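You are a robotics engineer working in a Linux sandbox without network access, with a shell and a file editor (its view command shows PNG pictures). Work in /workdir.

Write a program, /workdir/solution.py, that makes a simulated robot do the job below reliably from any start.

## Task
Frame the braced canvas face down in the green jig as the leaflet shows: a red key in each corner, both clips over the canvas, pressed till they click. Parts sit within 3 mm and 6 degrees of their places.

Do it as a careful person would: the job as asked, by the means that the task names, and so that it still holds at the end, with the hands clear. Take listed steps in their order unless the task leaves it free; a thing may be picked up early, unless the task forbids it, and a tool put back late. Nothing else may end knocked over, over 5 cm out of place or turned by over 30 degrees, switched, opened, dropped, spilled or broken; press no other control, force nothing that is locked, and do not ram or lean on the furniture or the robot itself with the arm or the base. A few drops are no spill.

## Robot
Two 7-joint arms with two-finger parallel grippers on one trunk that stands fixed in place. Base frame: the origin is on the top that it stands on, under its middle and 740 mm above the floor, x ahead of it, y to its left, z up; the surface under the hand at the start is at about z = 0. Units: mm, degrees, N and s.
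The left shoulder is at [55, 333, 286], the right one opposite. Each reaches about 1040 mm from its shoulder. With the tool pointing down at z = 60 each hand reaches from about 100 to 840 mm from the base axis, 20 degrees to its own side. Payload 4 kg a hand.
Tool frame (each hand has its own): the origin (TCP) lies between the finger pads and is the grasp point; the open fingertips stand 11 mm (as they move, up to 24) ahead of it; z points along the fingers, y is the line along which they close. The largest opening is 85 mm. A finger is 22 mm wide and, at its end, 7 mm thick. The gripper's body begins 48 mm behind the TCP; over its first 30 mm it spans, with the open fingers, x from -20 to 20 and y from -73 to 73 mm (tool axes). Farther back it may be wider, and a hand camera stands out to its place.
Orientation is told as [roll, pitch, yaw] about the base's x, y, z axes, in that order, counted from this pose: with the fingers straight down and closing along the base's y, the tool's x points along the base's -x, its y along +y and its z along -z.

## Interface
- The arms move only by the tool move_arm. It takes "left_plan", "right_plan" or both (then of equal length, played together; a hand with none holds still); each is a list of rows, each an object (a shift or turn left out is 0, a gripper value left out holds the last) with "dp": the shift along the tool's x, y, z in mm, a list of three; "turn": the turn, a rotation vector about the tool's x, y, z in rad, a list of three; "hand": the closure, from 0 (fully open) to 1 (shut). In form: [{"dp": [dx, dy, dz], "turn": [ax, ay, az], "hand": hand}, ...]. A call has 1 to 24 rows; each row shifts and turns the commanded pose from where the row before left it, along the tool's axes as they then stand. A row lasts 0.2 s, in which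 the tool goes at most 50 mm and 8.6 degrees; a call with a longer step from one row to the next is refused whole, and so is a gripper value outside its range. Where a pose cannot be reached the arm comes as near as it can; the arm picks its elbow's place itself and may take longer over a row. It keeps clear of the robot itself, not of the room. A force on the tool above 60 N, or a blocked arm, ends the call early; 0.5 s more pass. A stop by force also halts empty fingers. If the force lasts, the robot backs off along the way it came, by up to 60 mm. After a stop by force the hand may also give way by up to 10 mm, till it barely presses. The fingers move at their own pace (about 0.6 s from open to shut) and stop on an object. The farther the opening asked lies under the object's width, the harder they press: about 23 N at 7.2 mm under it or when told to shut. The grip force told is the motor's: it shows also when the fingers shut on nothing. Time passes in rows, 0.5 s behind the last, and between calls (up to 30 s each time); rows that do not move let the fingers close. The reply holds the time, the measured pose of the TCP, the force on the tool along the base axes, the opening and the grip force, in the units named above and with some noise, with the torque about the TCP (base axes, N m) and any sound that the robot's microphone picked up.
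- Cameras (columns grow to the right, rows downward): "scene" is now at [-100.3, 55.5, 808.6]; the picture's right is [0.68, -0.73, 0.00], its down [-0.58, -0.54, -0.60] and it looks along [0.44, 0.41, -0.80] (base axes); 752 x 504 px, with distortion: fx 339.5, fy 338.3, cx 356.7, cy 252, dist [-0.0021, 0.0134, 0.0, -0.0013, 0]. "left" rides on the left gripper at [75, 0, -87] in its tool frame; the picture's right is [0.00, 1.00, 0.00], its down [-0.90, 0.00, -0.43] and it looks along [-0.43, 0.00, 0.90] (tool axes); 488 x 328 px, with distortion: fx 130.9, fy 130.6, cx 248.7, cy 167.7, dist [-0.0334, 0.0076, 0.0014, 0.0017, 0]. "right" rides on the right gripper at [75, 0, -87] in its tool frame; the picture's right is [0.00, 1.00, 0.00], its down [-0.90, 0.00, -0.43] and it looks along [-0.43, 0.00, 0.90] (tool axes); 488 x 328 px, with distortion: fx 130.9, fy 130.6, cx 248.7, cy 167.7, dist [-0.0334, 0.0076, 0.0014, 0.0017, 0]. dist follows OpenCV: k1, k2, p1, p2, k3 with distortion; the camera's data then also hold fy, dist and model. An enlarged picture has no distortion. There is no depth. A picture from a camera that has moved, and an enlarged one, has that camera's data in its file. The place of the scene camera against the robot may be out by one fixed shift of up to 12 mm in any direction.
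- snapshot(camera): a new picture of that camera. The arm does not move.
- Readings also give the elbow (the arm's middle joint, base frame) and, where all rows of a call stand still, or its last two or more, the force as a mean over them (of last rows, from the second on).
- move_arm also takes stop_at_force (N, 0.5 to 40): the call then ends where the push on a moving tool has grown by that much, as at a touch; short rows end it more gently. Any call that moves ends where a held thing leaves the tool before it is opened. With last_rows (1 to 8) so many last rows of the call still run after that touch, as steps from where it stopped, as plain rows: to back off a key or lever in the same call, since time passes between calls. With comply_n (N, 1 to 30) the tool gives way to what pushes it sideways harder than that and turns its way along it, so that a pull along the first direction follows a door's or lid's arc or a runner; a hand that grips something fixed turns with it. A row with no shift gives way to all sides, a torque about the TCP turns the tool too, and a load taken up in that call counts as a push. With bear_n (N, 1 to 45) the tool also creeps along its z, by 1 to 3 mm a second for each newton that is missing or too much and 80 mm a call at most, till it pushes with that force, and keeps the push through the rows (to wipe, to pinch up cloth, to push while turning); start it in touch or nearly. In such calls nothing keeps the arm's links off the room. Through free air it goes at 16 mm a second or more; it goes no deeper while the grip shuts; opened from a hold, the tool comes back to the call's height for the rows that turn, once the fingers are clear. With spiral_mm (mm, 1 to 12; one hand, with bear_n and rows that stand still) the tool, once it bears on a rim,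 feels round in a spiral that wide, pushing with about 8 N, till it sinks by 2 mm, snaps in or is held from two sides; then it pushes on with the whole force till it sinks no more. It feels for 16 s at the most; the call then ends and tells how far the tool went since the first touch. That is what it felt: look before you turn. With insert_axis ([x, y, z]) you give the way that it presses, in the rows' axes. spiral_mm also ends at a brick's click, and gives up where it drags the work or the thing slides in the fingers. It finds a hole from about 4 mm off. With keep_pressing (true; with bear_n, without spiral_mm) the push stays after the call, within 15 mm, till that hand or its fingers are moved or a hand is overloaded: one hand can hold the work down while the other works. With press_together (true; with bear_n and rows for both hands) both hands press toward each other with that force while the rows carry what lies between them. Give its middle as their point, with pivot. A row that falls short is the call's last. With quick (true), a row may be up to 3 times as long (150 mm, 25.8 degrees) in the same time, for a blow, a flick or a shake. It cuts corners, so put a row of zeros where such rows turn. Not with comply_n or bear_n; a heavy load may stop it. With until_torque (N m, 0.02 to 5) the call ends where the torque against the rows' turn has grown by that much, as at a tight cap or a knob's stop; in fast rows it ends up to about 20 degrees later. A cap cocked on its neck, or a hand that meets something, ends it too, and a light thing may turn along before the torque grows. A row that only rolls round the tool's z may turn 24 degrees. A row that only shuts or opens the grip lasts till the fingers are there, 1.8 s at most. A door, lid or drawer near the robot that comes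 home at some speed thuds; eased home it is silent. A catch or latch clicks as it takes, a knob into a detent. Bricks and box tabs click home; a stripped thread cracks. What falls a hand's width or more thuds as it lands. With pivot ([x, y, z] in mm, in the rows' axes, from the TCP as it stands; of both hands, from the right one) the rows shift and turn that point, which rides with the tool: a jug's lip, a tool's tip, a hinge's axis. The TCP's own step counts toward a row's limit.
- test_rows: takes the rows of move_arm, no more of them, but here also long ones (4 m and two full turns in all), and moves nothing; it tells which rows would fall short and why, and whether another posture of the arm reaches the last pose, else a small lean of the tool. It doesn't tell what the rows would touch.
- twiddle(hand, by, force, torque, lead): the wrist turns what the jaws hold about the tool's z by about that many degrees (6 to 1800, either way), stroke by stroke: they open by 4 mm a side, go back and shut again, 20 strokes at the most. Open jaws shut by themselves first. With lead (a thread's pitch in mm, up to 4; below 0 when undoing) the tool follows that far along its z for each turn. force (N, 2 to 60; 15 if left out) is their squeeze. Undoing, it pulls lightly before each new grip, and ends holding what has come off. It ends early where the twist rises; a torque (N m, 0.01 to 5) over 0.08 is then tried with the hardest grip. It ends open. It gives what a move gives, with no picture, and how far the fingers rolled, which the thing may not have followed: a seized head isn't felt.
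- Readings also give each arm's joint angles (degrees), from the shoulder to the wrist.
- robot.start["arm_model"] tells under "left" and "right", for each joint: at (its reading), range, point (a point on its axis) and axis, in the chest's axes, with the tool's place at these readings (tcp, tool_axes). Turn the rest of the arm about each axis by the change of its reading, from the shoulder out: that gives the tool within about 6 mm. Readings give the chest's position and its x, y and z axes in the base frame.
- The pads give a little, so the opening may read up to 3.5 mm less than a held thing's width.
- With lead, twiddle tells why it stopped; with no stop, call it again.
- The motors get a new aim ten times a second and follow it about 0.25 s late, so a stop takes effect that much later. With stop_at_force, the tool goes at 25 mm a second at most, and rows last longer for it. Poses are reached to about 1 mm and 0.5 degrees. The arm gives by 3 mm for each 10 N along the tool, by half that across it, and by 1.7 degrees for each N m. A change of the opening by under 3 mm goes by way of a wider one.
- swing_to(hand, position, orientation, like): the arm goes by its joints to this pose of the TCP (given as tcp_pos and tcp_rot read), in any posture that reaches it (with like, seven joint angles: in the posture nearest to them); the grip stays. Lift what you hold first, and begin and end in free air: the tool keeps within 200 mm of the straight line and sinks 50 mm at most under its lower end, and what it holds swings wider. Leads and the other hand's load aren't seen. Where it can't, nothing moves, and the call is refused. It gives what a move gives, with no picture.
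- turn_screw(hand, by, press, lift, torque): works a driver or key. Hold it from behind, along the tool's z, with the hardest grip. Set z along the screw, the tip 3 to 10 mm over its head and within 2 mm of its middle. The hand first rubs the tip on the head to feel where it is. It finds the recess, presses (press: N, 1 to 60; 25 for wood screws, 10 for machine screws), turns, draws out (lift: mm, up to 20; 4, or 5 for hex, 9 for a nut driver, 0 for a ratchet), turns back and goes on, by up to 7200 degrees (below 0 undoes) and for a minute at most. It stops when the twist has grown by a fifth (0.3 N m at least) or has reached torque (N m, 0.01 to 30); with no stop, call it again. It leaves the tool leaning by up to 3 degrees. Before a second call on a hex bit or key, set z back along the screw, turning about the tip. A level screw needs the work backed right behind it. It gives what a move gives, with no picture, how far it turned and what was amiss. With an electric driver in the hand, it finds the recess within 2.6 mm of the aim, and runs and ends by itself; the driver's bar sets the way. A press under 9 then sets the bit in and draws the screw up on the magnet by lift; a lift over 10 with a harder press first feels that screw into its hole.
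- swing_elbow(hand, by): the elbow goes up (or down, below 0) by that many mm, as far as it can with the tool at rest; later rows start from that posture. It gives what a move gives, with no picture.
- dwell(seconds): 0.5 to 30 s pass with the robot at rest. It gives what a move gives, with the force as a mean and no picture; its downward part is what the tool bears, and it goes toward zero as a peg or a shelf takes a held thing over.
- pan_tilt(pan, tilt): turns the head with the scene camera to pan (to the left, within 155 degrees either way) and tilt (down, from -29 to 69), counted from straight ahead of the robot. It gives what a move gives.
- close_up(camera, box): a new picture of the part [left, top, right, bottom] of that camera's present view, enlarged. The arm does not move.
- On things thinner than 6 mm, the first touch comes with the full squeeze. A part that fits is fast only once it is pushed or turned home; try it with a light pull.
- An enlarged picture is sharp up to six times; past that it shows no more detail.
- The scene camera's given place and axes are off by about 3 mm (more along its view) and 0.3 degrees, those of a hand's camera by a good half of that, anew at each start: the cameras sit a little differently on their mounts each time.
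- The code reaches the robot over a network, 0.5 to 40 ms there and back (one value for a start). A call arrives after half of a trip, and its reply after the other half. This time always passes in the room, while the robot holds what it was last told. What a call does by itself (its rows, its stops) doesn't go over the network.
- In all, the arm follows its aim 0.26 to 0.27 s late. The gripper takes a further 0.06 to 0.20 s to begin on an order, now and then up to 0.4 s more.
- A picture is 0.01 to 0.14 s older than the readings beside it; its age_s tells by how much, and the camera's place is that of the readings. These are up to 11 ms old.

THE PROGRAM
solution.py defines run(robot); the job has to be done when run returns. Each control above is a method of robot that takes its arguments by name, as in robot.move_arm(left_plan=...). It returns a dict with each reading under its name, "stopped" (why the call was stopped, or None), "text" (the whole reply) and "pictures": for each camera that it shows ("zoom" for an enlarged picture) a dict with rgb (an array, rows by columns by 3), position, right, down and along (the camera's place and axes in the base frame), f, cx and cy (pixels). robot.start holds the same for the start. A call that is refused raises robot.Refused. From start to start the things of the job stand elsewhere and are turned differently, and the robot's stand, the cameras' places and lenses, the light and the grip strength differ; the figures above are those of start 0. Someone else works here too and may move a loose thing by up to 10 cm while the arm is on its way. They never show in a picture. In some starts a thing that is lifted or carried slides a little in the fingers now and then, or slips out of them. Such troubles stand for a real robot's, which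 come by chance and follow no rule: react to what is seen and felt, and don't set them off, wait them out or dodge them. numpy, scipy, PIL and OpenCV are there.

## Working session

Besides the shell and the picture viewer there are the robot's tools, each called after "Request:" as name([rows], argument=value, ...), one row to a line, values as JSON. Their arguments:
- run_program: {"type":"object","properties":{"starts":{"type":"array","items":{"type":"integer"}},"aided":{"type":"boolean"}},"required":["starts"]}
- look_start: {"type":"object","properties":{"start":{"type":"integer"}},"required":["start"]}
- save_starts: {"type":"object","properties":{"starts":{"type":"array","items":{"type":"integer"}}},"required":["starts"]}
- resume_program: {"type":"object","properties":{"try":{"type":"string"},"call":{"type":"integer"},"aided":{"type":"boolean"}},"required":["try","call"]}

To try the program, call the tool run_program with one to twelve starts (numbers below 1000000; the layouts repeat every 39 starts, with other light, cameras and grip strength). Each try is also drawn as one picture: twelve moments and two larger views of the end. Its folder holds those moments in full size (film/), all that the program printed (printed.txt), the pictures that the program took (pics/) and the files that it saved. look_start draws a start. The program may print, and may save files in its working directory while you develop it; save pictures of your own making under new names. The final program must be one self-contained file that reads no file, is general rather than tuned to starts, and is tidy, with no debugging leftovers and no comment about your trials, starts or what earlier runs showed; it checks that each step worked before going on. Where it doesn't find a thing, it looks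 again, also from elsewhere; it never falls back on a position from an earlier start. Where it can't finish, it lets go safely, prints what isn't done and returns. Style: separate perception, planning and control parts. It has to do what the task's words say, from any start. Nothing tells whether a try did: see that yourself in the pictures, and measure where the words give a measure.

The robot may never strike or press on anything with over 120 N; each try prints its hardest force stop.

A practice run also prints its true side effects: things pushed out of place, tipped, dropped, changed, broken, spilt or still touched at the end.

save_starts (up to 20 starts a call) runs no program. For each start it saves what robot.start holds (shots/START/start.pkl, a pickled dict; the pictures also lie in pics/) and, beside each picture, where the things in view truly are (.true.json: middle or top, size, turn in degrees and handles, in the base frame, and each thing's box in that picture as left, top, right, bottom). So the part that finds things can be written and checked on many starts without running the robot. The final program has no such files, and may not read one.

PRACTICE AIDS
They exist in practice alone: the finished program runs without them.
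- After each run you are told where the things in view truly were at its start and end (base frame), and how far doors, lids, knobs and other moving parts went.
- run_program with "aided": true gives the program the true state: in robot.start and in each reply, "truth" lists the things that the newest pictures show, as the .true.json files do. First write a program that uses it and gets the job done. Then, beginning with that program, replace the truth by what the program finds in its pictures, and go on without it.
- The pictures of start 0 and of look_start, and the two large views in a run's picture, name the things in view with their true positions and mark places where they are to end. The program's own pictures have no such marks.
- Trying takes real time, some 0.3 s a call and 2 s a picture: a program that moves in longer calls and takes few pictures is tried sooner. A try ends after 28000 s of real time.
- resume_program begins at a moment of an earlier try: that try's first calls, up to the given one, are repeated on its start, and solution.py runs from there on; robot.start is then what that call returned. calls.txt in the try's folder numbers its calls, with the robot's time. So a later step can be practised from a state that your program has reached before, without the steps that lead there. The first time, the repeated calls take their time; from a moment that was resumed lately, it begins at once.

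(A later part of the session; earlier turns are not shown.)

```bash
cd /workdir; cat src/60_planning.py
```

```text
# ======================================================================================
# Planning, part 2: free postures, and routes between them
# ======================================================================================

HOVER = 75.0            # how high over the table a part's underside is carried
LOOSE_HEIGHT = MOULDING_HEIGHT + PIN_HEIGHT
LINK_SLACK, HAND_SLACK = 20.0, 6.0
SIGHT_LINE = unit(np.array([0, -0.2, 1]))      # in a hand camera's axes: clear of the fingers


@dataclass
class Load:
    """A part in the fingers."""
    part: Part
    grasp: "Grasp"
    in_tool: np.ndarray     # the part's pose in the tool frame, as last measured
    goal: "Goal"
    tries: int = 2          # how often it may still be offered to a place before it has to be taken anew


class Space:
    """The room that one arm has, with its fingers at an opening and with what they hold."""

    def __init__(self, world, chain, other_arm, opening=50.0, load=None):
        self.chain, self.load = chain, load
        self.furniture = world.furniture()
        self.bodies = Balls.joined([MAST, other_arm])
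        self.floor = world.height() + 8
        self.jig = Solid(prism(rectangle(*np.outer(BOARD_HALF, (-1, 1)).ravel()), 0, self.floor)).moved(world.jig)
        self.in_tool = finger_balls(opening)
        if load:
            points = np.vstack([solid.points(30) for solid in load.part.shape.solids_at(load.in_tool)])
            self.in_tool = np.vstack([self.in_tool, np.c_[points, np.zeros(len(points))]])

    def clearance(self, postures, at_work=False):
        """How much room each posture has to spare; at work, the fingers may go in among the things."""
        centres, radii = self.chain.balls(postures, self.in_tool)
        room = self.bodies.distance(centres)
        room[:, FOREARM:] = np.minimum(room[:, FOREARM:], self.chain.column().distance(centres[:, FOREARM:]))
        if at_work:
            room = np.min([room, centres[..., 2] - LOOSE_HEIGHT, self.jig.distance(centres)], 0)
            room[:, PALM:] = np.inf
        else:
            room = np.minimum(room, centres[..., 2] - self.floor)
        room = np.min([room] + [body.distance(centres) for body in self.furniture], 0)
        upper_arm = norm(centres[:, HAND:, None] - centres[:, None, :ELBOW]) - radii[:ELBOW]
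        room[:, HAND:] = np.minimum(room[:, HAND:], upper_arm.min(2))
        slack = np.where(np.arange(len(radii)) < HAND, LINK_SLACK, HAND_SLACK)
        return (room - radii - slack)[:, SHOULDER:].min(1)

    def strain(self, postures, room):
        """A cost for being cramped, near a joint's limit or stretched out."""
        to_limit = np.minimum(postures - self.chain.low, self.chain.high - postures).min(1)
        return (np.maximum(1 - room / 25, 0) + np.maximum(1 - to_limit / (10 * DEG), 0)
                + 2 * np.maximum(1 - postures[:, 3] / (35 * DEG), 0) + 0.4 * np.abs(postures[:, [2, 4]]).max(1))

    def stances(self, pose, lift=0.0, onward=()):
        """Free postures `lift` above a tool pose, and their costs. From them the tool can go down and shift onward."""
        above = self.chain.postures(shifted(pose, lift * UP)) if pose[2, 2] < -0.4 else np.zeros((0, 7))
        if not len(above):
            return above, np.zeros(0)
        postures, good, room = above, True, self.clearance(above, True)
        for target in [pose] + [shifted(pose, shift) for shift in onward]:
            postures, miss = self.chain.settle(postures, target)
            room = np.minimum(room, self.clearance(postures, True))
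            good = good & (room > 0) & (miss < 1) & self.chain.within_range(postures, 3 * DEG)
        return above[good], np.maximum(self.strain(above, room), self.strain(postures, room))[good]

    def upright(self, tools):
        """Where the top of the load, or the back of the empty hand, points."""
        return tools[:, :3, :3] @ (self.load.in_tool[:3, 2] if self.load else -UP)

    def passable(self, start, end, gently):
        """Whether the joints can go evenly from one posture to the other; gently is level and low."""
        path = np.linspace(start, end, int(np.abs(end - start).max() / (2.5 * DEG)) + 3)
        tools = self.chain.tools(path)
        places = tools[:, :3, 3]
        chord = places[-1] - places[0]
        share = ((places - places[0]) @ chord / max(chord @ chord, 1)).clip(0, 1)
        heights, lean = places[:, 2], np.arccos(self.upright(tools)[:, 2].clip(-1, 1))
        if norm(places - places[0] - share[:, None] * chord).max() > 160 or heights.min() < min(heights[[0, -1]]) - 35:
            return False
        if gently and (heights.max() > max(heights[[0, -1]]) + 30 or lean.max() > max(lean[[0, -1]]) + 12 * DEG):
            return False
        room = self.clearance(path)
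        leaving = [room[i] + 0.15 * norm(places - places[i]) for i in (0, -1)]
        return np.all(room > np.minimum(np.min(leaving, 0), 0) - 3)

    def waypoints(self, start, end, count, gently, random):
        """Free postures scattered about the way between two others, many of them upright."""
        share, spread = random.uniform(0.05, 0.95, (count, 1)), random.uniform(0, 0.8, (count, 1)) ** 2
        scattered = start + share * (end - start) + spread * random.normal(size=(count, 7))
        tools = self.chain.tools(scattered)
        up = self.upright(tools)
        righting = unit(np.cross(up, UP)) * np.arccos(up[:, 2:].clip(-1, 1))
        tools[:, :3, :3] = Rotation.from_rotvec(righting).as_matrix() @ tools[:, :3, :3]
        heights = self.chain.tools(np.array([start, end]))[:, 2, 3]
        tools[:, 2, 3] = np.interp(share[:, 0], (0, 1), heights) + (20 if gently else 350) * random.uniform(size=count) ** 3
        postures, miss = self.chain.settle(scattered, tools, 6)
        postures = np.vstack([postures[miss < 30], scattered[:0 if gently else count // 2]])
        return postures[self.chain.within_range(postures, 4 * DEG) & (self.clearance(postures) > 0)]

    def route(self, start, end, known, random, detour=False):
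        """The postures to swing through, perhaps some known ones, and at last `end`; None if there is no way."""
        for gently, count in ((bool(self.load), 120), (bool(self.load), 300), (False, 300)):
            if not detour and self.passable(start, end, gently):
                return [end]
            nodes = np.vstack([start, end, self.waypoints(start, end, count, gently, random), *known[:(count > 120) * 8]])
            lengths, free = cdist(nodes, nodes, "chebyshev") + 0.1 * cdist(nodes, nodes) + 0.3, set()
            lengths[0, 1] = lengths[1, 0] = np.inf
            for _ in range(500):
                _, onward = dijkstra(lengths, indices=1, return_predecessors=True)
                if onward[0] < 0:
                    break
                way = [0]
                while way[-1] != 1:
                    way.append(onward[way[-1]])
                for leg in set(zip(way, way[1:])) - free:
                    if self.passable(*nodes[list(leg)], gently):
                        free.add(leg)
                    else:
                        lengths[leg] = lengths[leg[::-1]] = np.inf
                if free.issuperset(zip(way, way[1:])):
                    return list(nodes[way[1:]])
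        return None


def travel(starts, ends):
    """The cost of going from each of some postures to each of some others."""
    return 0.4 * cdist(np.atleast_2d(starts), np.atleast_2d(ends), "chebyshev")


def resting_posture(world, chain, other_chain):
    """Upright, with the hand high up and turned away from the other arm as far as the walls allow."""
    outward = -np.sign(chain.shoulder[1])
    postures = np.array([(outward * swing, -8, 0, 62, 0, 100, 0) for swing in (40, 25, 10, -5, -20, -35, -50)]) * DEG
    room = Space(world, chain, other_chain.column()).clearance(postures)
    return postures[np.argmax(np.minimum(room, 30))]


# ======================================================================================
# Planning, part 3: grasps, transfers and places to look from
# ======================================================================================

@dataclass
class Grip:
    """How a shape is taken."""
    lows: list          # (height of the fingertips over the part's underside, cost)
    top: float          # up to where the pads touch it
    ways: list          # (turn of the hand against the part in degrees, width between the pads, cost)
    offsets: list       # (along the pads, cost)


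def either_way(*offsets):
    return [(0, 0)] + [(sign * offset, cost) for offset, cost in offsets for sign in (-1, 1)]


def across(width, cost=0.0):
    return [(yaw, width, cost) for yaw in (0, 180)]


def lengthwise(width, cost=0.0):
    return [(yaw, width, cost) for yaw in (-90, 90)]


def rolling_grip(shape):
    """Across and high up, so that the lower finger stays off the table when the moulding is turned."""
    corners = np.vstack([solid.corners for solid in shape.solids[:2]])
    low = min(corners[corners @ (0, side, 0.1) > (corners @ (0, side, 0.1)).max() - 0.5, 2].max() for side in (-1, 1))
    return Grip([(max(low - 11, BOARD_TOP + 2.8), 0)], corners[:, 2].max(), across(np.ptp(corners[:, 1])),
                either_way((22, 0.8), (44, 2.3)))


MOULDING_GRIP = Grip([(9.5, 0), (BOARD_TOP + 3, 2.75)], MOULDING_HEIGHT, across(MOULDING_WIDTH),
                     either_way((22, 0.8), (44, 2.3)))
KNOB = 2 * CLIP_RADIUS
TO_CAMERA = [(-4, 0), (2, 1)]       # offsets that keep the pads off the table when a part is turned up
RISKY = 20.0                        # the cost of a grasp that is only tried when nothing else is left
GRIPS = {
    SHAPES["long moulding"]: MOULDING_GRIP,
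    SHAPES["short moulding"]: MOULDING_GRIP,
    **{shape: rolling_grip(shape) for shapes in ROLLED.values() for shape in shapes},
    SHAPES["canvas"]: Grip([(5, 0)], CANVAS_HEIGHT, lengthwise(BRACE_WIDTH), either_way((15, 0.5))),
    SHAPES["key"]: Grip([(4.8, 0), (10, RISKY)], KEY_HEIGHT, lengthwise(2 * KEY[0]) + across(2 * KEY[1], 2.5),
                        either_way((6, 4))),
    KEY_ON_SIDE: Grip([(3, 0)], 2 * KEY[1], across(2 * KEY[0]) + lengthwise(KEY_HEIGHT, 1), TO_CAMERA),
    KEY_ON_END: Grip([(3, 0)], 2 * KEY[0], across(2 * KEY[1]) + lengthwise(KEY_HEIGHT, 1), TO_CAMERA),
    SHAPES["clip"]: Grip([(5.5, 0)], CLIP_HEIGHT, [(yaw - 90, KNOB, abs(yaw) / 120) for yaw in range(-150, 181, 30)],
                         either_way((6, 4))),
    CLIP_ON_TOP: Grip([(3, 0)], CLIP_HEIGHT, across(KNOB), TO_CAMERA),
    **{shape: Grip([(3, 0)], KNOB, across(KNOB), either_way((8.5, 0), (11, 1))) for shape in CLIPS_ON_SIDE}}
LEANS = (0, 12, -12, 24, -24, 36, -36, 48, 60)      # above 0 the camera is on the upper side
RIGHTING = 72 * DEG     # how far a toppled key or clip is turned; it falls the rest of the way
ROLLING = 50 * DEG      # how far a toppled moulding is turned
SWEEP = 45.0            # and how far the opening hand then draws it on, so that it trips over
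TURNING_HEIGHT = 14.0   # how far over the table such turns end
FINGER_MARGIN = 2.5
RELEASE_PLAY = 8.0      # how much wider than the part the fingers open to let go of it


@dataclass(eq=False)
class Grasp:
    tool: np.ndarray    # the tool's pose in the part's frame
    width: float        # of the part between the pads; 0 if the closed fingers only press on it
    opening: float      # on the way down
    cost: float


@dataclass(eq=False)
class Goal:
    pose: np.ndarray
    place: int = None   # None for a free spot on the table


@dataclass
class Transfer:
    cost: float
    side: str
    part: Part
    grasp: Grasp
    posture: np.ndarray     # hovering over the part
    goal: Goal


def pads_over(turned, opening, low, top):
    """The tool pose whose pads reach down to `low`, with what they cover below `top` about the z axis."""
    x, z = np.meshgrid(np.linspace(-PAD_HALF_WIDTH, PAD_HALF_WIDTH, 23), fingertip(opening) - np.arange(PAD_LENGTH))
    pad = apply(turned, np.c_[x.ravel(), np.zeros(x.size), z.ravel()])
    rise = low - pad[:, 2].min()
    x, y, _ = pad[pad[:, 2] + rise <= top].mean(0)
    return shifted(turned, (-x, -y, rise))


def leaning(yaw, lean):
    """The hand, turned about the vertical and leaning about its closing line, in degrees."""
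    return flat(0, 0, 0, yaw * DEG) @ TOOL_DOWN @ rigid(turn=(0, lean * DEG, 0))


@lru_cache(maxsize=None)
def grasps(shape):
    """All grasps of a shape, the best first."""
    grip, found = GRIPS[shape], []
    for (yaw, width, way_cost), (offset, offset_cost), (low, low_cost), lean in itertools.product(
            grip.ways, grip.offsets, grip.lows, LEANS):
        tool = shifted(pads_over(leaning(yaw, lean), width, low, grip.top), offset * flat(0, 0, 0, yaw * DEG)[:3, 0])
        cost = way_cost + offset_cost + low_cost + (abs(lean) / 15) ** 1.5
        found += [Grasp(tool, width, width + 18, cost), Grasp(tool, width, width + 9, cost + 0.5)]
    return sorted(found, key=lambda grasp: grasp.cost)


@lru_cache(maxsize=None)
def touches(shape):
    """Ways to set the closed fingers on top of a shape, a little above it; beside the pin, if it has one."""
    height = max(solid.corners[:, 2].max() for solid in shape.solids[:2]) + FINGER_MARGIN + 0.5
    spots = (-25, 25) if shape is SHAPES["long moulding"] else (0,)
    found = [Grasp(shifted(pads_over(leaning(yaw, lean), 0, height, height + 0.5), (x, 0, 0)), 0, 0, abs(lean) / 12)
             for x, yaw, lean in itertools.product(spots, range(0, 360, 30), LEANS)]
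    return sorted(found, key=lambda grasp: grasp.cost)


def footprint(part):
    """Points over the table that a part takes up with the fingers, and with the hand if that is to roll it over."""
    points = [solid.points(25) for solid in part.shape.solids]
    if part.rolled:
        points += [points[0] - (0, SWEEP, 0), [(x, -y, 0) for x in range(-60, 61, 30) for y in range(70, 191, 30)]]
    return np.vstack(points + [at_height(circle(grasps(part.shape)[0].opening / 2 + 12, corners=8), 0)])


def is_on_edge(part, pose):
    """Whether this is the pose in which a toppled moulding is held to be tripped over."""
    return part.rolled and pose[2, 1] > np.sin(ROLLING) - 0.01


def sweep_from(pose):
    """The level shift that trips it over."""
    return -SWEEP * levelled(pose, 0)[:3, 1]


@lru_cache(maxsize=None)
def gripper_skin(opening):
    return np.vstack([solid.points(5) for solid in gripper_solids(opening)])


def finger_room(tool, opening, bodies, height=40.0):
    """The least distance from the gripper, up to a height over the TCP, to the bodies."""
    points = apply(tool, gripper_skin(opening))
    points = points[points[:, 2] < tool[2, 3] + height]
    return min([body.distance(points).min(initial=np.inf) for body in bodies], default=np.inf)


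def held_pose(part, grasp, tool):
    """A part's pose in the tool frame once the pads have squared it up and centred it."""
    x, _, z = apply(inverse(tool), place_of(part.pose))
    pose = inverse(grasp.tool)
    pose[[0, 2], 3] = x, z
    return pose


def lift_from(pose):
    return max(HOVER - pose[2, 3], 45.0)


class Planner:
    """Chooses what an arm is to do. While one arm works, the other is at rest."""

    def __init__(self, world, chains):
        self.world, self.chains = world, chains
        self.random = np.random.default_rng(0)

    def other_chain(self, side):
        return next(chain for name, chain in self.chains.items() if name != side)

    def rest(self, side):
        return resting_posture(self.world, self.chains[side], self.other_chain(side))

    def space(self, side):
        other = self.other_chain(side)
        return Space(self.world, self.chains[side], other.body(resting_posture(self.world, other, self.chains[side])))

    def targets(self, part):
        """Where a part is wanted: in an open place or, if it is toppled, where it can be set up again."""
        turns = part.shape.like_turns
        if not part.toppled:
            return [Goal(self.world.seat(part.kind, place) @ turn, place)
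                    for place in self.world.open_places(part.kind) for turn in turns]
        tilt = rigid(turn=(ROLLING, 0, 0) if part.rolled else (0, -RIGHTING, 0))
        tilt = shifted(tilt, (TURNING_HEIGHT - part.shape.corners_at(tilt)[:, 2].min()) * UP)
        if part.rolled:
            return [Goal(spot @ tilt) for spot in self.handiest(self.free_spots(part, 5), np.s_[:60:3])]
        spots = np.array([flat(x, y) for x, y in np.unique(self.free_spots(part, 45)[:, :2, 3], axis=0)])
        return [Goal(spot @ flat(0, 0, 0, yaw * DEG) @ tilt @ turn)
                for spot in self.handiest(spots, np.s_[:6:5]) for yaw in range(0, 360, 45) for turn in turns]

    def handiest(self, poses, ranks):
        """For each arm, the poses of these ranks when sorted by how easy they are to work at."""
        places = poses.reshape(-1, 4, 4)[:, :2, 3]
        costs = [np.abs(norm(places - chain.shoulder[:2]) - 560) + 0.3 * norm(places - self.world.jig[:2, 3])
                 for chain in self.chains.values()]
        return [poses[i] for cost in costs for i in np.argsort(cost)[ranks]]

    def fingers_fit(self, part, pose, tool, opening):
        """Whether the open fingers would have room around the part, if it lay at the pose."""
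        point = place_of(pose @ tool)
        bodies = self.world.things(part, point, 110) + part.shape.solids_at(pose) + [TABLE]
        fixtures = [body for body in self.fixtures() if body.distance(point) < 130]
        return (finger_room(pose @ tool, opening, bodies) > FINGER_MARGIN
                and finger_room(pose @ tool, opening, fixtures, np.inf) > FINGER_MARGIN)

    def stances(self, space, part, pose, tool, opening):
        onward = [sweep_from(pose) - TURNING_HEIGHT * UP] if is_on_edge(part, pose) else []
        postures, costs = space.stances(pose @ tool, lift_from(pose), onward)
        fit = len(postures) and self.fingers_fit(part, pose, tool, opening)
        return (postures, costs) if fit else (postures[:0], costs[:0])

    def deliveries(self, space, part, grasp, goals):
        """(goal, postures over it, their costs) for the goals that a part can be brought to in a grasp."""
        options = []
        for goal in goals:
            sinks = POCKET_DEPTH * (part.kind == "key" and goal.place is not None)      # further than the fingers go
            options.append((goal, *self.stances(space, part, shifted(goal.pose, sinks * UP), grasp.tool,
                                                grasp.width + RELEASE_PLAY)))
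        return [option for option in options if len(option[1])]

    def direct(self, parts, goals, starts, choices, limit=np.inf):
        """The cheapest way to take one of the parts to one of the goals, in one of the grasps to choose from.

        `starts` holds, for each arm that may do it, its posture and the cost of calling on it.
        """
        best, spaces = None, {side: self.space(side) for side in starts}
        for grasp, side in itertools.product(choices, starts) if goals else ():
            if grasp.cost > min(limit, best.grasp.cost + 1.2 if best else np.inf):
                break
            posture, first_cost = starts[side]
            picks = [(part, *self.stances(spaces[side], part, part.pose, grasp.tool, grasp.opening)) for part in parts]
            picks = [pick for pick in picks if len(pick[1])]
            puts = self.deliveries(spaces[side], picks[0][0], grasp, goals) if picks else []
            for (part, hovers, costs), (goal, overs, put_costs) in itertools.product(picks, puts):
                totals = (first_cost + grasp.cost + part.wear + costs + travel(posture, hovers)[0]
                          + (travel(hovers, overs) + put_costs).min(1))
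                if best is None or totals.min() < best.cost:
                    best = Transfer(totals.min(), side, part, grasp, hovers[totals.argmin()], goal)
        return best

    def room_for(self, part, poses, outline):
        """For each of some poses of a part at one height, the room between an outline of it and all else."""
        world = self.world
        outlines = (outline * [1, 1, 0] + 3 * UP) @ poses[:, :3, :3].transpose(0, 2, 1) + poses[:, None, :3, 3]
        things = [solid for solid in world.things(part) if solid.corners[:, 2].max() > poses[0, 2, 3] + 1]
        room = [body.distance(outlines) for body in things + world.furniture() + self.fixtures()]
        return np.min(room + [apply(inverse(world.jig), outlines)[..., 1] - world.front - 20], 0).min(1)

    def free_spots(self, part, room=12):
        """Poses on the table with room around them for the part and the fingers."""
        world = self.world
        spots = itertools.product(np.arange(world.left + 100, OWN_RIGHT - part.shape.radius, 40),
                                  np.arange(world.front + 80, world.back - 100, 40),
                                  np.arange(0, part.shape.period, np.pi / 4))
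        poses = np.array([world.jig @ flat(x, y, 0, yaw) for x, y, yaw in spots])
        return poses[self.room_for(part, poses, footprint(part)) > room]

    def drag_goals(self, part):
        """Spots that a part can be drawn to without touching anything, and at which it can be taken."""
        spaces = [self.space(side) for side in self.chains]
        for reach in (15, 30, 55, 90)[0 if part.shape.small else 1:]:
            found = []
            for shift in at_height(circle(reach, corners=16), 0):
                way = np.array([shifted(part.pose, share * shift) for share in np.linspace(0, 1, 7)])
                room = self.room_for(part, way, part.shape.skin)
                if room.min() > min(room[0], 4) - 0.5 and room[-1] > reach / 4 and any(
                        len(self.stances(space, part, way[-1], grasp.tool, grasp.opening + 5)[0])
                        for grasp in grasps(part.shape)[:40] for space in spaces):
                    found.append((room[-1], Goal(way[-1])))
            if found:
                return [goal for _, goal in sorted(found, key=lambda option: -option[0])[:2]]
        return []

    def finishers(self, part, targets, count=4):
        """The best (grasp, side) in which a part can be brought to one of its targets."""
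        spaces = {side: self.space(side) for side in self.chains}
        return list(itertools.islice(((grasp, side) for grasp, side in itertools.product(grasps(part.shape), spaces)
                                      if self.deliveries(spaces[side], part, grasp, targets)), count))

    def staging_goals(self, part, first, finishers, count=8):
        """Free spots in reach of the first arm at which the part can be taken in a finishing grasp."""
        spaces = {side: self.space(side) for side in self.chains}

        def awkwardness(pose):
            sides = {first, finishers[0][1]}
            return (max(abs(norm(pose[:2, 3] - self.chains[side].shoulder[:2]) - 460) for side in sides)
                    + 0.15 * norm(place_of(pose) - place_of(self.world.jig)))
        spots = sorted(self.free_spots(part), key=awkwardness)[:200]
        good = (Goal(pose) for pose in spots if any(
            len(self.stances(spaces[side], part, pose, grasp.tool, grasp.opening)[0]) for grasp, side in finishers))
        return list(itertools.islice(good, count))

    def transfer(self, parts, starts):
        """What to do next with one of some like parts: take it to a target or to a handier spot, or draw it free."""
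        def cheapest(options):
            return min(filter(None, options), key=lambda option: option.cost, default=None)

        def staging(choices):
            return cheapest(self.direct([part], self.staging_goals(part, side, finishers), {side: start}, choices)
                            for part, (side, start) in itertools.product(parts, starts.items()))

        shape, targets = parts[0].shape, self.targets(parts[0])
        finishers = self.finishers(parts[0], targets)
        if not finishers:
            return None
        safe, risky = ([grasp for grasp in grasps(shape) if (grasp.cost >= RISKY) == wanted] for wanted in (False, True))
        return (self.direct(parts, targets, starts, safe, max(4.0, finishers[-1][0].cost + 0.1))
                or staging(safe)
                or self.direct(parts, targets, starts, safe)
                or cheapest(self.direct([part], self.drag_goals(part), starts, touches(shape)) for part in parts)
                or staging(risky))

    def goals_for(self, side, load):
        """Lists of goals for a held part, the most wanted first."""
        part = load.part
        targets = self.targets(part)
        if load.goal:
            yield [goal for goal in [load.goal] if load.tries or goal.place is None]
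            yield targets if load.tries else []
        finishers = self.finishers(part, targets)
        yield self.staging_goals(part, side, finishers, 20) if finishers else []
        yield [Goal(pose) for pose in self.random.permutation(self.free_spots(part))[:150]]

    def delivery(self, side, load, posture):
        """Where to bring a held part, and the posture over that goal; None if there is nowhere."""
        for goals in self.goals_for(side, load):
            options = [(cost, goal, over)
                       for goal, overs, costs in self.deliveries(self.space(side), load.part, load.grasp, goals)
                       for over, cost in zip(overs, costs + travel(posture, overs)[0])]
            if options:
                return min(options, key=lambda option: option[0])[1:]
        return None

    def fixtures(self):
        return self.world.leaflet_solids() + [STAND] + [chain.column() for chain in self.chains.values()]

    def lookouts(self, side, points, distance, posture):
        """(cost, posture, yaw) from which a hand's camera looks at the points, the cheapest first."""
        space, points, found = self.space(side), np.atleast_2d(points), []
        for yaw, lean in itertools.product(range(-180, 180, 30), (0, 20, -20, -35)):
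            tool = leaning(yaw, lean)
            tool = shifted(tool, points.mean(0) - apply(tool @ CAMERA_MOUNT, distance * SIGHT_LINE))
            postures, costs = space.stances(tool)
            free = space.clearance(postures) > 8 if len(postures) else []
            if any(free):
                costs = costs[free] + travel(posture, postures[free])[0]
                best, eye = postures[free][costs.argmin()], place_of(tool @ CAMERA_MOUNT)
                bodies = self.fixtures() + [space.bodies, space.chain.body(best, with_hand=False)]
                hidden = np.any([body.hides(points + 5 * UP, eye) for body in bodies], 0).mean()
                found += [(costs.min() + abs(lean) / 30 + 8 * hidden, best, yaw * DEG)] if hidden < 0.8 else []
        return sorted(found, key=lambda lookout: lookout[0])
```

```bash
cd /workdir; cat src/77_mover.py
```

```text
# ======================================================================================
# Control, part 3: getting about, and keeping track of the table
# ======================================================================================

class Mover:
    """Takes one arm at a time where it is wanted, with the other one out of the way."""

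    def __init__(self, rig, world):
        self.rig, self.world = rig, world
        self.planner = Planner(world, {arm.side: arm.chain for arm in rig.arms})
        self.resting = set()
        self.trails = {arm: [] for arm in rig.arms}     # the postures that each arm came through, the latest first

    def starts(self):
        return {arm.side: (arm.posture, 1.0 if arm in self.resting else 0.0) for arm in self.rig.arms}

    def travel(self, arm, posture):
        self.resting.discard(arm)
        for tries_left in (2, 1, 0):
            space = Space(self.world, arm.chain, self.rig.other(arm).body(), arm.opening, arm.load)
            route = space.route(arm.posture, posture, self.trails[arm], self.planner.random, detour=tries_left < 2)
            if route is None:
                raise NoWay(f"the {arm.side} arm finds no free way")
            self.trails[arm][:0] = route[-2::-1] + [arm.posture]
            try:
                return arm.follow(route)
            except NoWay:
                if not tries_left:
                    raise

    def rest(self, arm):
        if arm not in self.resting:
            self.travel(arm, self.planner.rest(arm.side))
            self.resting.add(arm)

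    def go(self, arm, posture):
        self.rest(self.rig.other(arm))
        self.travel(arm, posture)

    def go_to_see(self, points, distance, afresh=False):
        """Brings the handier arm's camera before some points, afresh from another side; gives that arm, if any."""
        def is_new(side, posture):
            arm = self.rig.arm(side)
            return gap_between(arm.pose, arm.chain.tools(posture)[0])[1] > 50 * DEG

        options = []
        for side, (posture, first_cost) in self.starts().items():
            options += [(first_cost + cost, side, lookout)
                        for cost, lookout, _ in self.planner.lookouts(side, points, distance, posture)
                        if not afresh or is_new(side, lookout)][:2]
        for _, side, posture in sorted(options, key=lambda option: option[0]):
            try:
                self.go(self.rig.arm(side), posture)
                return self.rig.arm(side)
            except NoWay:
                continue
        return None


class Search:
    """One search of the table, till no part of some kinds is missing."""

    def __init__(self, world, kinds, points, fallen):
        self.world, self.kinds, self.points, self.fallen = world, kinds, points, fallen
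        self.unseen = points
        self.views = []
        self.doubts = []        # (kind, pose) that a look from elsewhere has to settle
        self.settled = []

    def sweep(self, camera):
        """Looks at what the camera can see of the rest; tells whether the search is over."""
        world = self.world
        views, seen = camera.scan(self.unseen)
        self.unseen = self.unseen[~seen]
        self.views += views
        for kind in filter(world.missing, SHAPES if views else ()):
            looks = 0
            for shape, pose in candidates(world, kind, self.views, self.points, self.fallen and kind in self.kinds):
                if world.missing(kind) and looks < 6:
                    looks += self.identify(camera, kind, shape, pose)
        return not any(map(world.missing, self.kinds))

    def identify(self, camera, kind, shape, pose):
        """Adds a candidate to the world if a closer look bears it out; tells whether that look was in vain."""
        def among(known):
            offsets = [np.abs(place_of(pose) - place_of(old)) for name, old in known if name == kind]
            return any(norm(offset[:2]) < 12 and offset[2] < 4 for offset in offsets)

        world = self.world
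        others = world.things(near=place_of(pose), within=shape.radius + 40)
        first = world.has_room(shape, pose) and not among(self.settled) and suggested(shape, pose, self.views, others)
        if not first:
            return False
        pose, close = world.settled(shape, first.pose) if pose[2, 3] else first.pose, []
        shapes = LIES[kind] if self.fallen else [shape]
        fit = None if shape.small else recognise(shapes, pose, self.views, others)
        if fit is None and not (camera.name == "scene" and among(self.doubts)):
            close = camera.look_at(shape, pose, 10)
            fit = recognise(shapes, pose, close, others)
            fit = fit if fit and has_colour(fit, close) and not is_fitted_key(world, fit, close) else None
        if fit and world.has_room(fit.shape, fit.pose) and not world.has_twin(kind, fit.pose):
            world.parts.append(Part(kind, fit.shape, fit.pose))
            return False
        if close and shape.small and (camera.name != "scene" or not suggested(shape, pose, close, others)):
            self.settled.append((kind, pose))
        elif not among(self.doubts) and (close or not shape.small):
            self.doubts.append((kind, pose))
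        return bool(close)

    def spots(self):
        """Crowds of points for a hand's camera to look at: what is in doubt and what is unseen, in turn."""
        for turn in itertools.count():
            self.doubts = [(kind, pose) for kind, pose in self.doubts
                           if self.world.missing(kind) and self.world.has_room(SHAPES[kind], pose)]
            if self.doubts and (turn % 2 == 0 or not len(self.unseen)):
                kind, pose = self.doubts.pop(0)
                details = apply(pose, [point for point, _ in SHAPES[kind].details])
                self.unseen = np.vstack([self.unseen, self.points[cdist(self.points, details).min(1) < 60]])
                yield details
            elif not len(self.unseen):
                return
            else:
                crowd = self.unseen[self.world.thickest(self.unseen, 130)]
                yield crowd
                left = cdist(self.unseen, crowd).min(1) == 0
                if left.sum() > 0.8 * len(crowd):
                    self.unseen = self.unseen[~left]


class Watcher:
    """Finds and measures things, and keeps the world up to date."""

    def __init__(self, rig, world, mover):
        self.rig, self.world, self.mover = rig, world, mover
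        self.head = HeadCamera(rig, world)
        self.cameras = {arm: HandCamera(rig, world, arm) for arm in rig.arms}

    def survey_room(self):
        """Finds the jig, the leaflet and the borders of the table before any arm moves."""
        world, view = self.world, self.head.zoom()
        for pan in (0, 35, -35, None):
            guess = guess_jig(view)
            jig = find_jig(guess, self.head.look([(place_of(guess), JIG.radius)]))
            if jig is not None:
                break
            if pan is None:
                raise Trouble("the jig is not in sight")
            view = self.head.turn(pan, 55)
        self.head.correction = rigid(-jig[2, 3] * UP)
        world.jig, view.pose = levelled(jig, 0), self.head.pose()
        world.leaflet = find_leaflet(world.jig, view)
        if world.leaflet is None:
            view = self.head.face(apply(world.jig, (0, 200, 0)))
            world.leaflet = find_leaflet(world.jig, view)
        if world.leaflet is None:
            raise Trouble("the leaflet is not in sight, so the arms cannot keep clear of it")
        view.occluders += world.leaflet_solids()
        for name, heading, nearest, farthest, along in BORDERS:
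            distance = find_border(world.jig, [view], heading, nearest, farthest, along)
            if distance is None:
                other = self.head.face(apply(world.jig @ flat(0, 0, 0, heading), (nearest, 0, 0)))
                distance = find_border(world.jig, [view, other], heading, nearest, farthest, along) or nearest
            setattr(world, name, distance if name == "back" else -distance)

    def calibrate(self, arm):
        """Finds how a hand's camera sits on its mount by looking at the jig from three sides."""
        world, camera = self.world, self.cameras[arm]
        points = [apply(world.jig, np.multiply(point, (0.6, 0.6, 1))) for point, _ in JIG.details]
        point = min(points, key=lambda point: abs(norm(point[:2] - arm.chain.shoulder[:2]) - 470))
        others = [solid for part in world.parts for solid in part.solids()]
        views, yaws, pose = [], [], world.jig
        for _ in range(3):
            lookouts = [(posture, yaw) for _, posture, yaw in self.mover.planner.lookouts(arm.side, point, 205, arm.posture)
                        if all(abs(wrap(yaw - used)) > 80 * DEG for used in yaws)]
            if not lookouts:
                break
            self.mover.go(arm, lookouts[0][0])
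            yaws.append(lookouts[0][1])
            if not views:
                pose = locate(JIG, pose, [camera.zoom(camera.size / 2, 1.6)], 28, 3 * DEG, others).pose
            views += camera.look_at(JIG, pose)
        correction, fit = fit_mount(JIG, pose, views, others)
        if len(yaws) < 2 or fit.score < GOOD_FIT:
            raise Trouble(f"the {arm.side} hand's camera does not make out the jig")
        camera.correction = camera.correction @ correction
        if not any(camera.calibrated for camera in self.cameras.values()):
            change = fit.pose @ inverse(world.jig)
            world.move_all(change)
            self.head.correction = change @ self.head.correction
        camera.calibrated = True

    def search(self, kinds, points, fallen=True, by_head=True):
        """Looks over these points of the table, from the head and then from the hands; tells whether that did."""
        world = self.world
        bare = np.all([body.distance(points + 5 * UP) > 5 for body in self.mover.planner.fixtures()], 0)
        search = Search(world, kinds, points[bare], fallen)
        if any(map(search.sweep, self.cameras_at_hand())):
            return True
        if by_head and len(search.unseen):
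            self.head.face(search.unseen[world.thickest(search.unseen, 500)].mean(0))
            if search.sweep(self.head):
                return True
            for arm in self.rig.arms:
                self.mover.rest(arm)
            outside = search.unseen
            for _ in range(3):
                if search.sweep(self.head):
                    return True
                outlook = self.head.outlook()
                outside = outside[~outlook.contains(outlook.project(outside), 4)]
                if len(outside) < 6:
                    break
                self.head.face(outside[world.thickest(outside, 500)].mean(0))
        self.calibrate_one()
        for spot in itertools.islice(search.spots(), 8 if by_head else 20):
            arm = self.mover.go_to_see(spot, 320)
            if arm and search.sweep(self.cameras[arm]):
                return True
        return False

    def calibrate_one(self):
        """The first hand's camera to be calibrated also tells where the jig is exactly."""
        def awkwardness(arm):
            return abs(norm(self.world.jig[:2, 3] - arm.chain.shoulder[:2]) - 430)
        if not any(camera.calibrated for camera in self.cameras.values()):
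            self.calibrate(min(self.rig.arms, key=awkwardness))

    def cameras_at_hand(self):
        return [camera for arm, camera in self.cameras.items() if camera.calibrated and arm.pose[2, 3] < 300]

    def cameras_on(self, points):
        """Cameras that look at some points from one place after another."""
        yield from self.cameras_at_hand()
        for distance in (190, 260):
            arm = self.mover.go_to_see(points, distance, afresh=True)
            yield from [self.cameras[arm]] if arm else []
        for arm in self.rig.arms:
            self.mover.rest(arm)
        self.head.face(points.mean(0))
        yield self.head

    def find(self, kind, near=None):
        """Searches about the spot where a part was lost, then the whole table, its places, and all from near by."""
        points = self.world.table_points()
        found = (near is not None and self.search([kind], points[norm(points[:, :2] - near[:2]) < 260])
                 or self.search([kind], points) or self.find_in_place(kind)
                 or self.search([kind], points, by_head=False))
        for part, place in itertools.product(self.world.loose(kind), self.world.open_places(kind)):
            if self.world.in_place(part, place):
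                part.place = place
        return found

    def find_in_place(self, kind):
        """Looks whether missing parts have fallen right into their places."""
        for place in self.world.open_places(kind):
            part = Part(kind, SHAPES[kind], self.world.seat(kind, place), place)
            if self.world.missing(kind) and self.inspect(part):
                self.world.parts.append(replace(part, place=None))
        return not self.world.missing(kind)

    def measure(self, camera, part):
        """Measures a part from where a camera is; tells whether it shows the part."""
        reach = 16.0 if part.rough else 6.0
        others = self.world.things(part, place_of(part.pose), part.shape.radius + 40)
        shapes = sorted(LIES[part.kind], key=lambda shape: shape is not part.shape)
        views = camera.look_at(part.shape, part.pose, reach - 6, middle=True)
        fit = recognise(shapes if part.place is None else shapes[:1], part.pose, views, others, reach, whole=False)
        if fit is None or is_fitted_key(self.world, fit, views):
            return False
        part.shape, part.pose, part.rough = fit.shape, fit.pose, False
        return True

    def shows(self, camera, part):
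        """Whether a camera shows a part where it should be."""
        if part.kind == "key" and part.place is not None:
            return shows_key(part.pose, camera.look_at(part.shape, part.pose))
        return self.measure(camera, part)

    def inspect(self, part):
        """Whether a part is to be seen where it should be, if need be from elsewhere."""
        details = apply(part.pose, [point for point, _ in part.shape.details])
        return any(self.shows(camera, part) for camera in self.cameras_on(details))

    def measure_load(self, arm):
        """Measures the part in the fingers, if it is in sight; tells whether nothing speaks against its pose."""
        load, shape = arm.load, arm.load.part.shape
        views = self.cameras[arm].look_at(shape, arm.pose @ load.in_tool, middle=True)
        if not Fit.judged(shape, arm.pose @ load.in_tool, views).detail_scores:
            return True
        fit = fit_in_hand(load, arm.pose, views)
        plain = min([fit.score] + fit.detail_scores) > FAIR_FIT
        if plain:
            load.in_tool = inverse(arm.pose) @ fit.pose
        return plain

    def measure_frame(self, arm, corners=QUADRANTS):
        """Measures the mouldings in the jig at some corners; gives the pictures."""
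        world, camera = self.world, self.cameras[arm]
        spots = [(apply(world.jig, (sx * (FRAME_HALF[0] - 20), sy * (FRAME_HALF[1] - 20), FRAME_TOP)), 40) for sx, sy in corners]
        views = camera.look(spots)
        held = arm.load.part.shape.solids_at(arm.pose @ arm.load.in_tool) if arm.load else []
        for part in world.fitted("long moulding", "short moulding"):
            fit = refine(part.shape, part.pose, views, world.things(part) + held, slack=(1.0, 1.0, 0.002))
            if fit.score > GOOD_FIT and fit.detail_scores:
                part.pose = fit.pose
        return views
```

```bash
cd /workdir; cat src/80_job.py
```

```text
# ======================================================================================
# Control, part 4: taking parts and putting them down
# ======================================================================================

class Hands:
    """What an arm does with a part once it hovers over the part or over where the part is to go."""

    def __init__(self, world):
        self.world = world

    def approach(self, arm, part, tool, beyond=0.0):
        """Comes down to a tool pose at a part; tells whether the fingers met something."""
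        arm.line(shifted(tool, 35 * UP), rest=0)
        touched = arm.line(shifted(tool, -beyond * UP), step=5, touch=6, rest=2)
        part.rough = True
        return touched

    def pick(self, arm, part, grasp, goal):
        if self.approach(arm, part, part.pose @ grasp.tool):
            raise Trouble(f"the fingers came down on something at a {part.kind}")
        width = arm.grip()
        if not -4 < width - grasp.width < 2:
            arm.open_to(grasp.opening)
            raise Trouble(f"the fingers closed to {width:.0f} mm at a {part.kind}")
        self.world.parts.remove(part)
        arm.load = Load(part, grasp, held_pose(part, grasp, arm.pose), goal)
        arm.rise(lift_from(part.pose))

    def drag(self, arm, part, touch, shift):
        """Draws a part over the table under the closed fingertips."""
        if not self.approach(arm, part, part.pose @ touch.tool, beyond=7):
            raise Trouble(f"the fingers found no {part.kind} to draw along")
        arm.line(shifted(arm.aim, shift), step=5, bear_n=4)
        part.pose, arm.aim = shifted(part.pose, shift), arm.pose
        arm.rise(lift_from(part.pose) - 5)

    def poise(self, arm, pose):
        """Brings the held part exactly to a pose in free air; tells whether the way there was free."""
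        if arm.line(arm.tool_for(shifted(pose, 3 * UP)), step=5, touch=8):
            return False
        arm.trim(arm.tool_for(pose))
        return True

    def lower(self, arm, pose, touch, beyond=14.0):
        """Lowers the held part toward a pose and beyond, till it bears; gives how far above the pose it stays."""
        arm.line(arm.tool_for(shifted(pose, -beyond * UP)), step=1.6, touch=touch, rest=2)
        return (arm.pose @ arm.load.in_tool)[2, 3] - pose[2, 3]

    def let_go(self, arm, pose, place=None):
        part = arm.load.part
        if is_on_edge(part, pose):
            arm.trim(shifted(arm.pose, 0.5 * UP))
            arm.sweep(sweep_from(pose), arm.opening + 6)
        else:
            arm.open_to(arm.opening + RELEASE_PLAY)
        part.pose, part.place, part.rough = pose, place, place is None
        self.world.parts.append(part)
        arm.load = None

    def set_down(self, arm, pose):
        if not arm.line(arm.tool_for(shifted(pose, 12 * UP)), step=5, touch=5):
            self.lower(arm, pose, 6, pose[2, 3] + 14)
        self.let_go(arm, pose)
        arm.rise(lift_from(pose))

    def insert(self, arm, seat):
        """Sets the held part into its place; tells whether it went in."""
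        ways = {"long moulding": self.insert_long, "short moulding": self.insert_short, "key": self.insert_key,
                "canvas": self.insert_canvas, "clip": self.insert_clip}
        return ways[arm.load.part.kind](arm, seat)

    def insert_long(self, arm, seat):
        seat = seat @ flat(0, -0.3)
        return self.poise(arm, shifted(seat, (BLOCK_HEIGHT + 2) * UP)) and self.lower(arm, seat, 14) < 3

    def insert_short(self, arm, seat):
        """Comes in from outside just over the jig's blocks, so that the mitres find each other."""
        seat = seat @ flat(0, -0.3)
        over = shifted(seat, (BLOCK_HEIGHT + 2.5) * UP)
        outside = over @ flat(0, -5)
        if not self.poise(arm, shifted(outside, 9 * UP)) or self.lower(arm, outside, 6, 0) > 3:
            return False
        arm.trim(arm.tool_for(over))
        return self.lower(arm, seat, 14) < 3

    def insert_key(self, arm, seat):
        """Takes a key into its pockets till the fingertips meet the frame."""
        tips = apply(arm.tool_for(seat), gripper_skin(round(arm.opening)))[:, 2].min()
        end = shifted(seat, (FRAME_TOP - tips) * UP)
        return self.poise(arm, shifted(seat, (POCKET_DEPTH + 1.5) * UP)) and self.lower(arm, end, 10, 5) < 1.8

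    def insert_canvas(self, arm, seat):
        """If the canvas catches on the frame, the hand feels around for the opening."""
        depth = MOULDING_HEIGHT - LIP_HEIGHT
        if not self.poise(arm, shifted(seat, (depth + 1.5) * UP)):
            return False
        return self.lower(arm, seat, 7) < 3 or self.feel_in(arm, seat, 8) < 3

    def insert_clip(self, arm, seat):
        arm.heard_click = False
        if not self.poise(arm, shifted(seat, (PIN_HEIGHT + 1.5) * UP)):
            return False
        return self.lower(arm, seat, 12) < 2 or arm.heard_click

    def feel_in(self, arm, seat, force):
        """Bears down on the held part and feels round till it sinks; gives how far above its place it stays."""
        arm.spiral(force, 4)
        return (arm.pose @ arm.load.in_tool)[2, 3] - seat[2, 3]

    def press(self, arm, point, force):
        """Presses down on a point with the closed fingertips; gives how far above it they stay."""
        tool = shifted(pads_over(rigid(turn=turn_of(arm.aim)), 0, 0, 0.5), point)
        arm.line(shifted(arm.aim, max(tool[2, 3] + 16 - arm.aim[2, 3], 0) * UP))
        arm.grip()
        arm.line(shifted(tool, 13 * UP), rest=0)
        arm.line(shifted(tool, -(force / 3 + 2) * UP), step=2.5, touch=force, rest=2)
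        return arm.pose[2, 3] - tool[2, 3]

    def press_home(self, arm, part):
        """Presses a key down flush, or a clip till it clicks; gives by how much it still stands proud."""
        top, proud = apply(part.pose, GRIPS[part.shape].top * UP), 0.0
        for force in {"key": (8, 25, 38), "clip": (25, 38)}.get(part.kind, ()):
            if part.kind == "clip" and arm.heard_click:
                return 0.0
            proud = self.press(arm, top, force)
            if proud < PROUD:
                break
        return proud


# ======================================================================================
# The job
# ======================================================================================

PROUD = 2.0         # how far over its place a key or clip may stay
MOST_PARTS = 20     # counting those that have to be fitted again
MOST_STEPS = 50     # for one part
MOST_SETBACKS = 14


class Job:
    def __init__(self, robot):
        self.rig, self.world = Rig(robot), World()
        self.mover = Mover(self.rig, self.world)
        self.planner = self.mover.planner
        self.watcher = Watcher(self.rig, self.world, self.mover)
        self.hands = Hands(self.world)
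        self.lost = None            # the kind of a part that is to be sought, and the spot where it was last
        self.in_doubt = False       # whether the mouldings may have been pushed about

    def work(self):
        self.watcher.survey_room()
        self.persist(self.take_stock)
        for _ in range(MOST_PARTS):
            self.persist(self.advance)
            if not self.world.next_kind():
                self.persist(self.review)
            if not self.world.next_kind():
                return

    def persist(self, step):
        """Repeats a step till it tells that it is done, making good what goes wrong on the way."""
        setbacks = 0
        for _ in range(MOST_STEPS):
            try:
                self.recover()
                if step():
                    return
            except Trouble as trouble:
                setbacks += 1
                if setbacks > MOST_SETBACKS or isinstance(trouble, Hopeless):
                    raise
                print(f"Setback: {trouble}")
        raise Trouble("the work makes no headway")

    def recover(self):
        """Takes note of a part that has slipped out, and lifts the hands clear of the things."""
        for arm in self.rig.arms:
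            if arm.load and not arm.holds():
                self.lost, arm.load = (arm.load.part.kind, place_of(arm.pose)), None
            if arm.pose[2, 3] < HOVER:
                arm.aim = arm.pose
                arm.rise(HOVER + 25 - arm.pose[2, 3])

    def take_stock(self):
        self.watcher.search(PLACES, self.world.table_points(), fallen=False)
        self.watcher.calibrate_one()
        return True

    def advance(self):
        """Does the next thing toward fitting one more part; tells whether that is done."""
        kind = self.world.next_kind()
        holder = next((arm for arm in self.rig.arms if arm.load), None)
        if holder:
            return self.deliver(holder)
        if self.lost:
            lost, self.lost = self.lost, None
            self.watcher.find(*lost)
        elif self.in_doubt and not self.world.fitted("key"):
            self.review()
        elif kind and self.world.loose(kind):
            self.fetch(kind)
        elif kind and not self.watcher.find(kind) and not self.world.loose(kind):
            raise Hopeless(f"a {kind} is nowhere to be seen")
        return kind is None

    def forget(self, part):
        self.world.parts.remove(part)
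        self.lost = part.kind, place_of(part.pose)

    def choose(self, kind):
        """The next transfer. Parts that have gone astray come first, as they may be in the way."""
        parts, starts = self.world.loose(kind), self.mover.starts()
        for group in [[part] for part in parts if part.astray] + [[part for part in parts if not part.astray]]:
            transfer = group and self.planner.transfer(group, starts)
            if transfer:
                return transfer
        raise Hopeless(f"no {kind} can be brought to its place")

    def fetch(self, kind):
        """Takes up a part, unless a look from above it calls for a new plan."""
        transfer = self.choose(kind)
        arm, part, grasp = self.rig.arm(transfer.side), transfer.part, transfer.grasp
        camera, shape, planned = self.watcher.cameras[arm], part.shape, part.pose
        if not camera.calibrated:
            self.watcher.calibrate(arm)
            return
        part.wear += 0.3
        self.mover.go(arm, transfer.posture)
        arm.open_to(max(grasp.opening, 30))
        for other in self.world.parts:
            if other is not part and other.rough:
                if finger_room(planned @ grasp.tool, grasp.opening, other.solids()) < 15:
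                    self.watcher.measure(camera, other)
        hidden = not camera.has_in_sight(shape, planned)
        if hidden and part.rough and self.watcher.inspect(part):
            return
        if part.rough if hidden else not self.watcher.measure(camera, part):
            self.forget(part)
            raise Trouble(f"a {kind} is not where it was seen")
        distance, angle = gap_between(planned, part.pose)
        if part.shape is shape and distance < 20 and angle < 12 * DEG:
            if self.planner.fingers_fit(part, part.pose, grasp.tool, grasp.opening):
                self.take(arm, transfer, planned)

    def take(self, arm, transfer, planned):
        part, grasp, goal = transfer.part, transfer.grasp, transfer.goal
        arm.open_to(grasp.opening)
        if grasp.width:
            self.hands.pick(arm, part, grasp, goal)
        else:
            self.hands.drag(arm, part, grasp, (place_of(goal.pose) - place_of(planned)) * (1, 1, 0))

    def deliver(self, arm):
        """Brings the held part to its place or to a free spot; tells whether it is in its place."""
        load, part = arm.load, arm.load.part
        choice = self.planner.delivery(arm.side, load, arm.posture)
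        if choice is None:
            raise Hopeless(f"there is nowhere to put the {part.kind}")
        load.goal, posture = choice
        try:
            self.mover.go(arm, posture)
        except NoWay:
            load.goal = None
            raise
        known = self.watcher.measure_load(arm)
        if load.goal.place is None:
            self.hands.set_down(arm, load.goal.pose)
            if part.pose[2, 3] > 0:     # it was turned up, and has fallen the rest of the way
                self.forget(part)
            return False
        if not known and part.wear < 1:     # after some tries, touch has to tell
            load.tries = 0
            raise Trouble(f"the {part.kind} does not sit in the fingers as it should")
        self.fit_in(arm, part, load.goal)
        return True

    def seat_for(self, arm, kind, goal):
        """The place of the held part, after a fresh look at the mouldings that it goes onto."""
        if kind in ("key", "clip"):
            x, y, _ = place_of(PLACES[kind][goal.place])
            self.watcher.measure_frame(arm, [(sx, sy) for sx, sy in QUADRANTS if sx * x >= -1 and sy * y > 0])
        seat = self.world.seat(kind, goal.place)
        return seat @ flat(0, 0, 0, np.pi * round(yaw_of(inverse(seat) @ goal.pose) / np.pi))

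    def fit_in(self, arm, part, goal):
        hover, seat = arm.aim, self.seat_for(arm, part.kind, goal)
        arm.load.tries -= 1
        if not self.hands.insert(arm, seat):
            self.in_doubt = True
            arm.rise(hover[2, 3] - arm.aim[2, 3])
            raise Trouble(f"a {part.kind} did not go into its place")
        self.in_doubt = False
        self.hands.let_go(arm, seat, goal.place)
        proud = self.hands.press_home(arm, part)
        arm.rise(hover[2, 3] - arm.aim[2, 3])
        if proud >= PROUD:
            part.pose, part.place, part.rough = shifted(seat, proud * UP), None, True
            raise Trouble(f"a {part.kind} stands {proud:.0f} mm proud of its place")
        self.check(part)
        if part.kind == "key" and not self.world.open_places("key"):
            self.mover.go_to_see(place_of(self.world.jig), 230)
            for camera in self.watcher.cameras_at_hand():
                self.watcher.measure_frame(camera.arm)

    def check(self, part):
        """Looks at a part that was fitted. If it is not in its place, it counts as lost or loose again."""
        if not self.watcher.inspect(part):
            self.forget(part)
            raise Trouble(f"a {part.kind} is not in its place")
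        if not self.world.in_place(part, part.place):
            part.place = None
            raise Trouble(f"a {part.kind} sits too far off its place")

    def review(self):
        """Looks over all that was fitted, but for mouldings that keys hold together."""
        self.mover.go_to_see(place_of(self.world.jig), 280)
        kinds = ("key", "canvas", "clip") if self.world.fitted("key") else PLACES
        for part in self.world.fitted(*kinds):
            self.check(part)
        self.in_doubt = False
        return True

    def wind_up(self):
        """Puts down what is still held, takes the hands clear, and tells what is not done."""
        for arm in self.rig.arms if self.world.back else ():
            try:
                self.recover()
                if arm.load:
                    arm.load.tries, arm.load.goal = 0, None
                    self.deliver(arm)
                self.mover.rest(arm)
            except Trouble as trouble:
                print(f"The {arm.side} arm stays where it is: {trouble}")
        left = [f"{len(self.world.open_places(kind))} x {kind}" for kind in PLACES if self.world.open_places(kind)]
        print(f"Not fitted: {', '.join(left)}" if left else "The frame is finished.")


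def run(robot):
    job = Job(robot)
    try:
        job.work()
    except Trouble as trouble:
        print(f"Giving up: {trouble}")
    job.wind_up()
```

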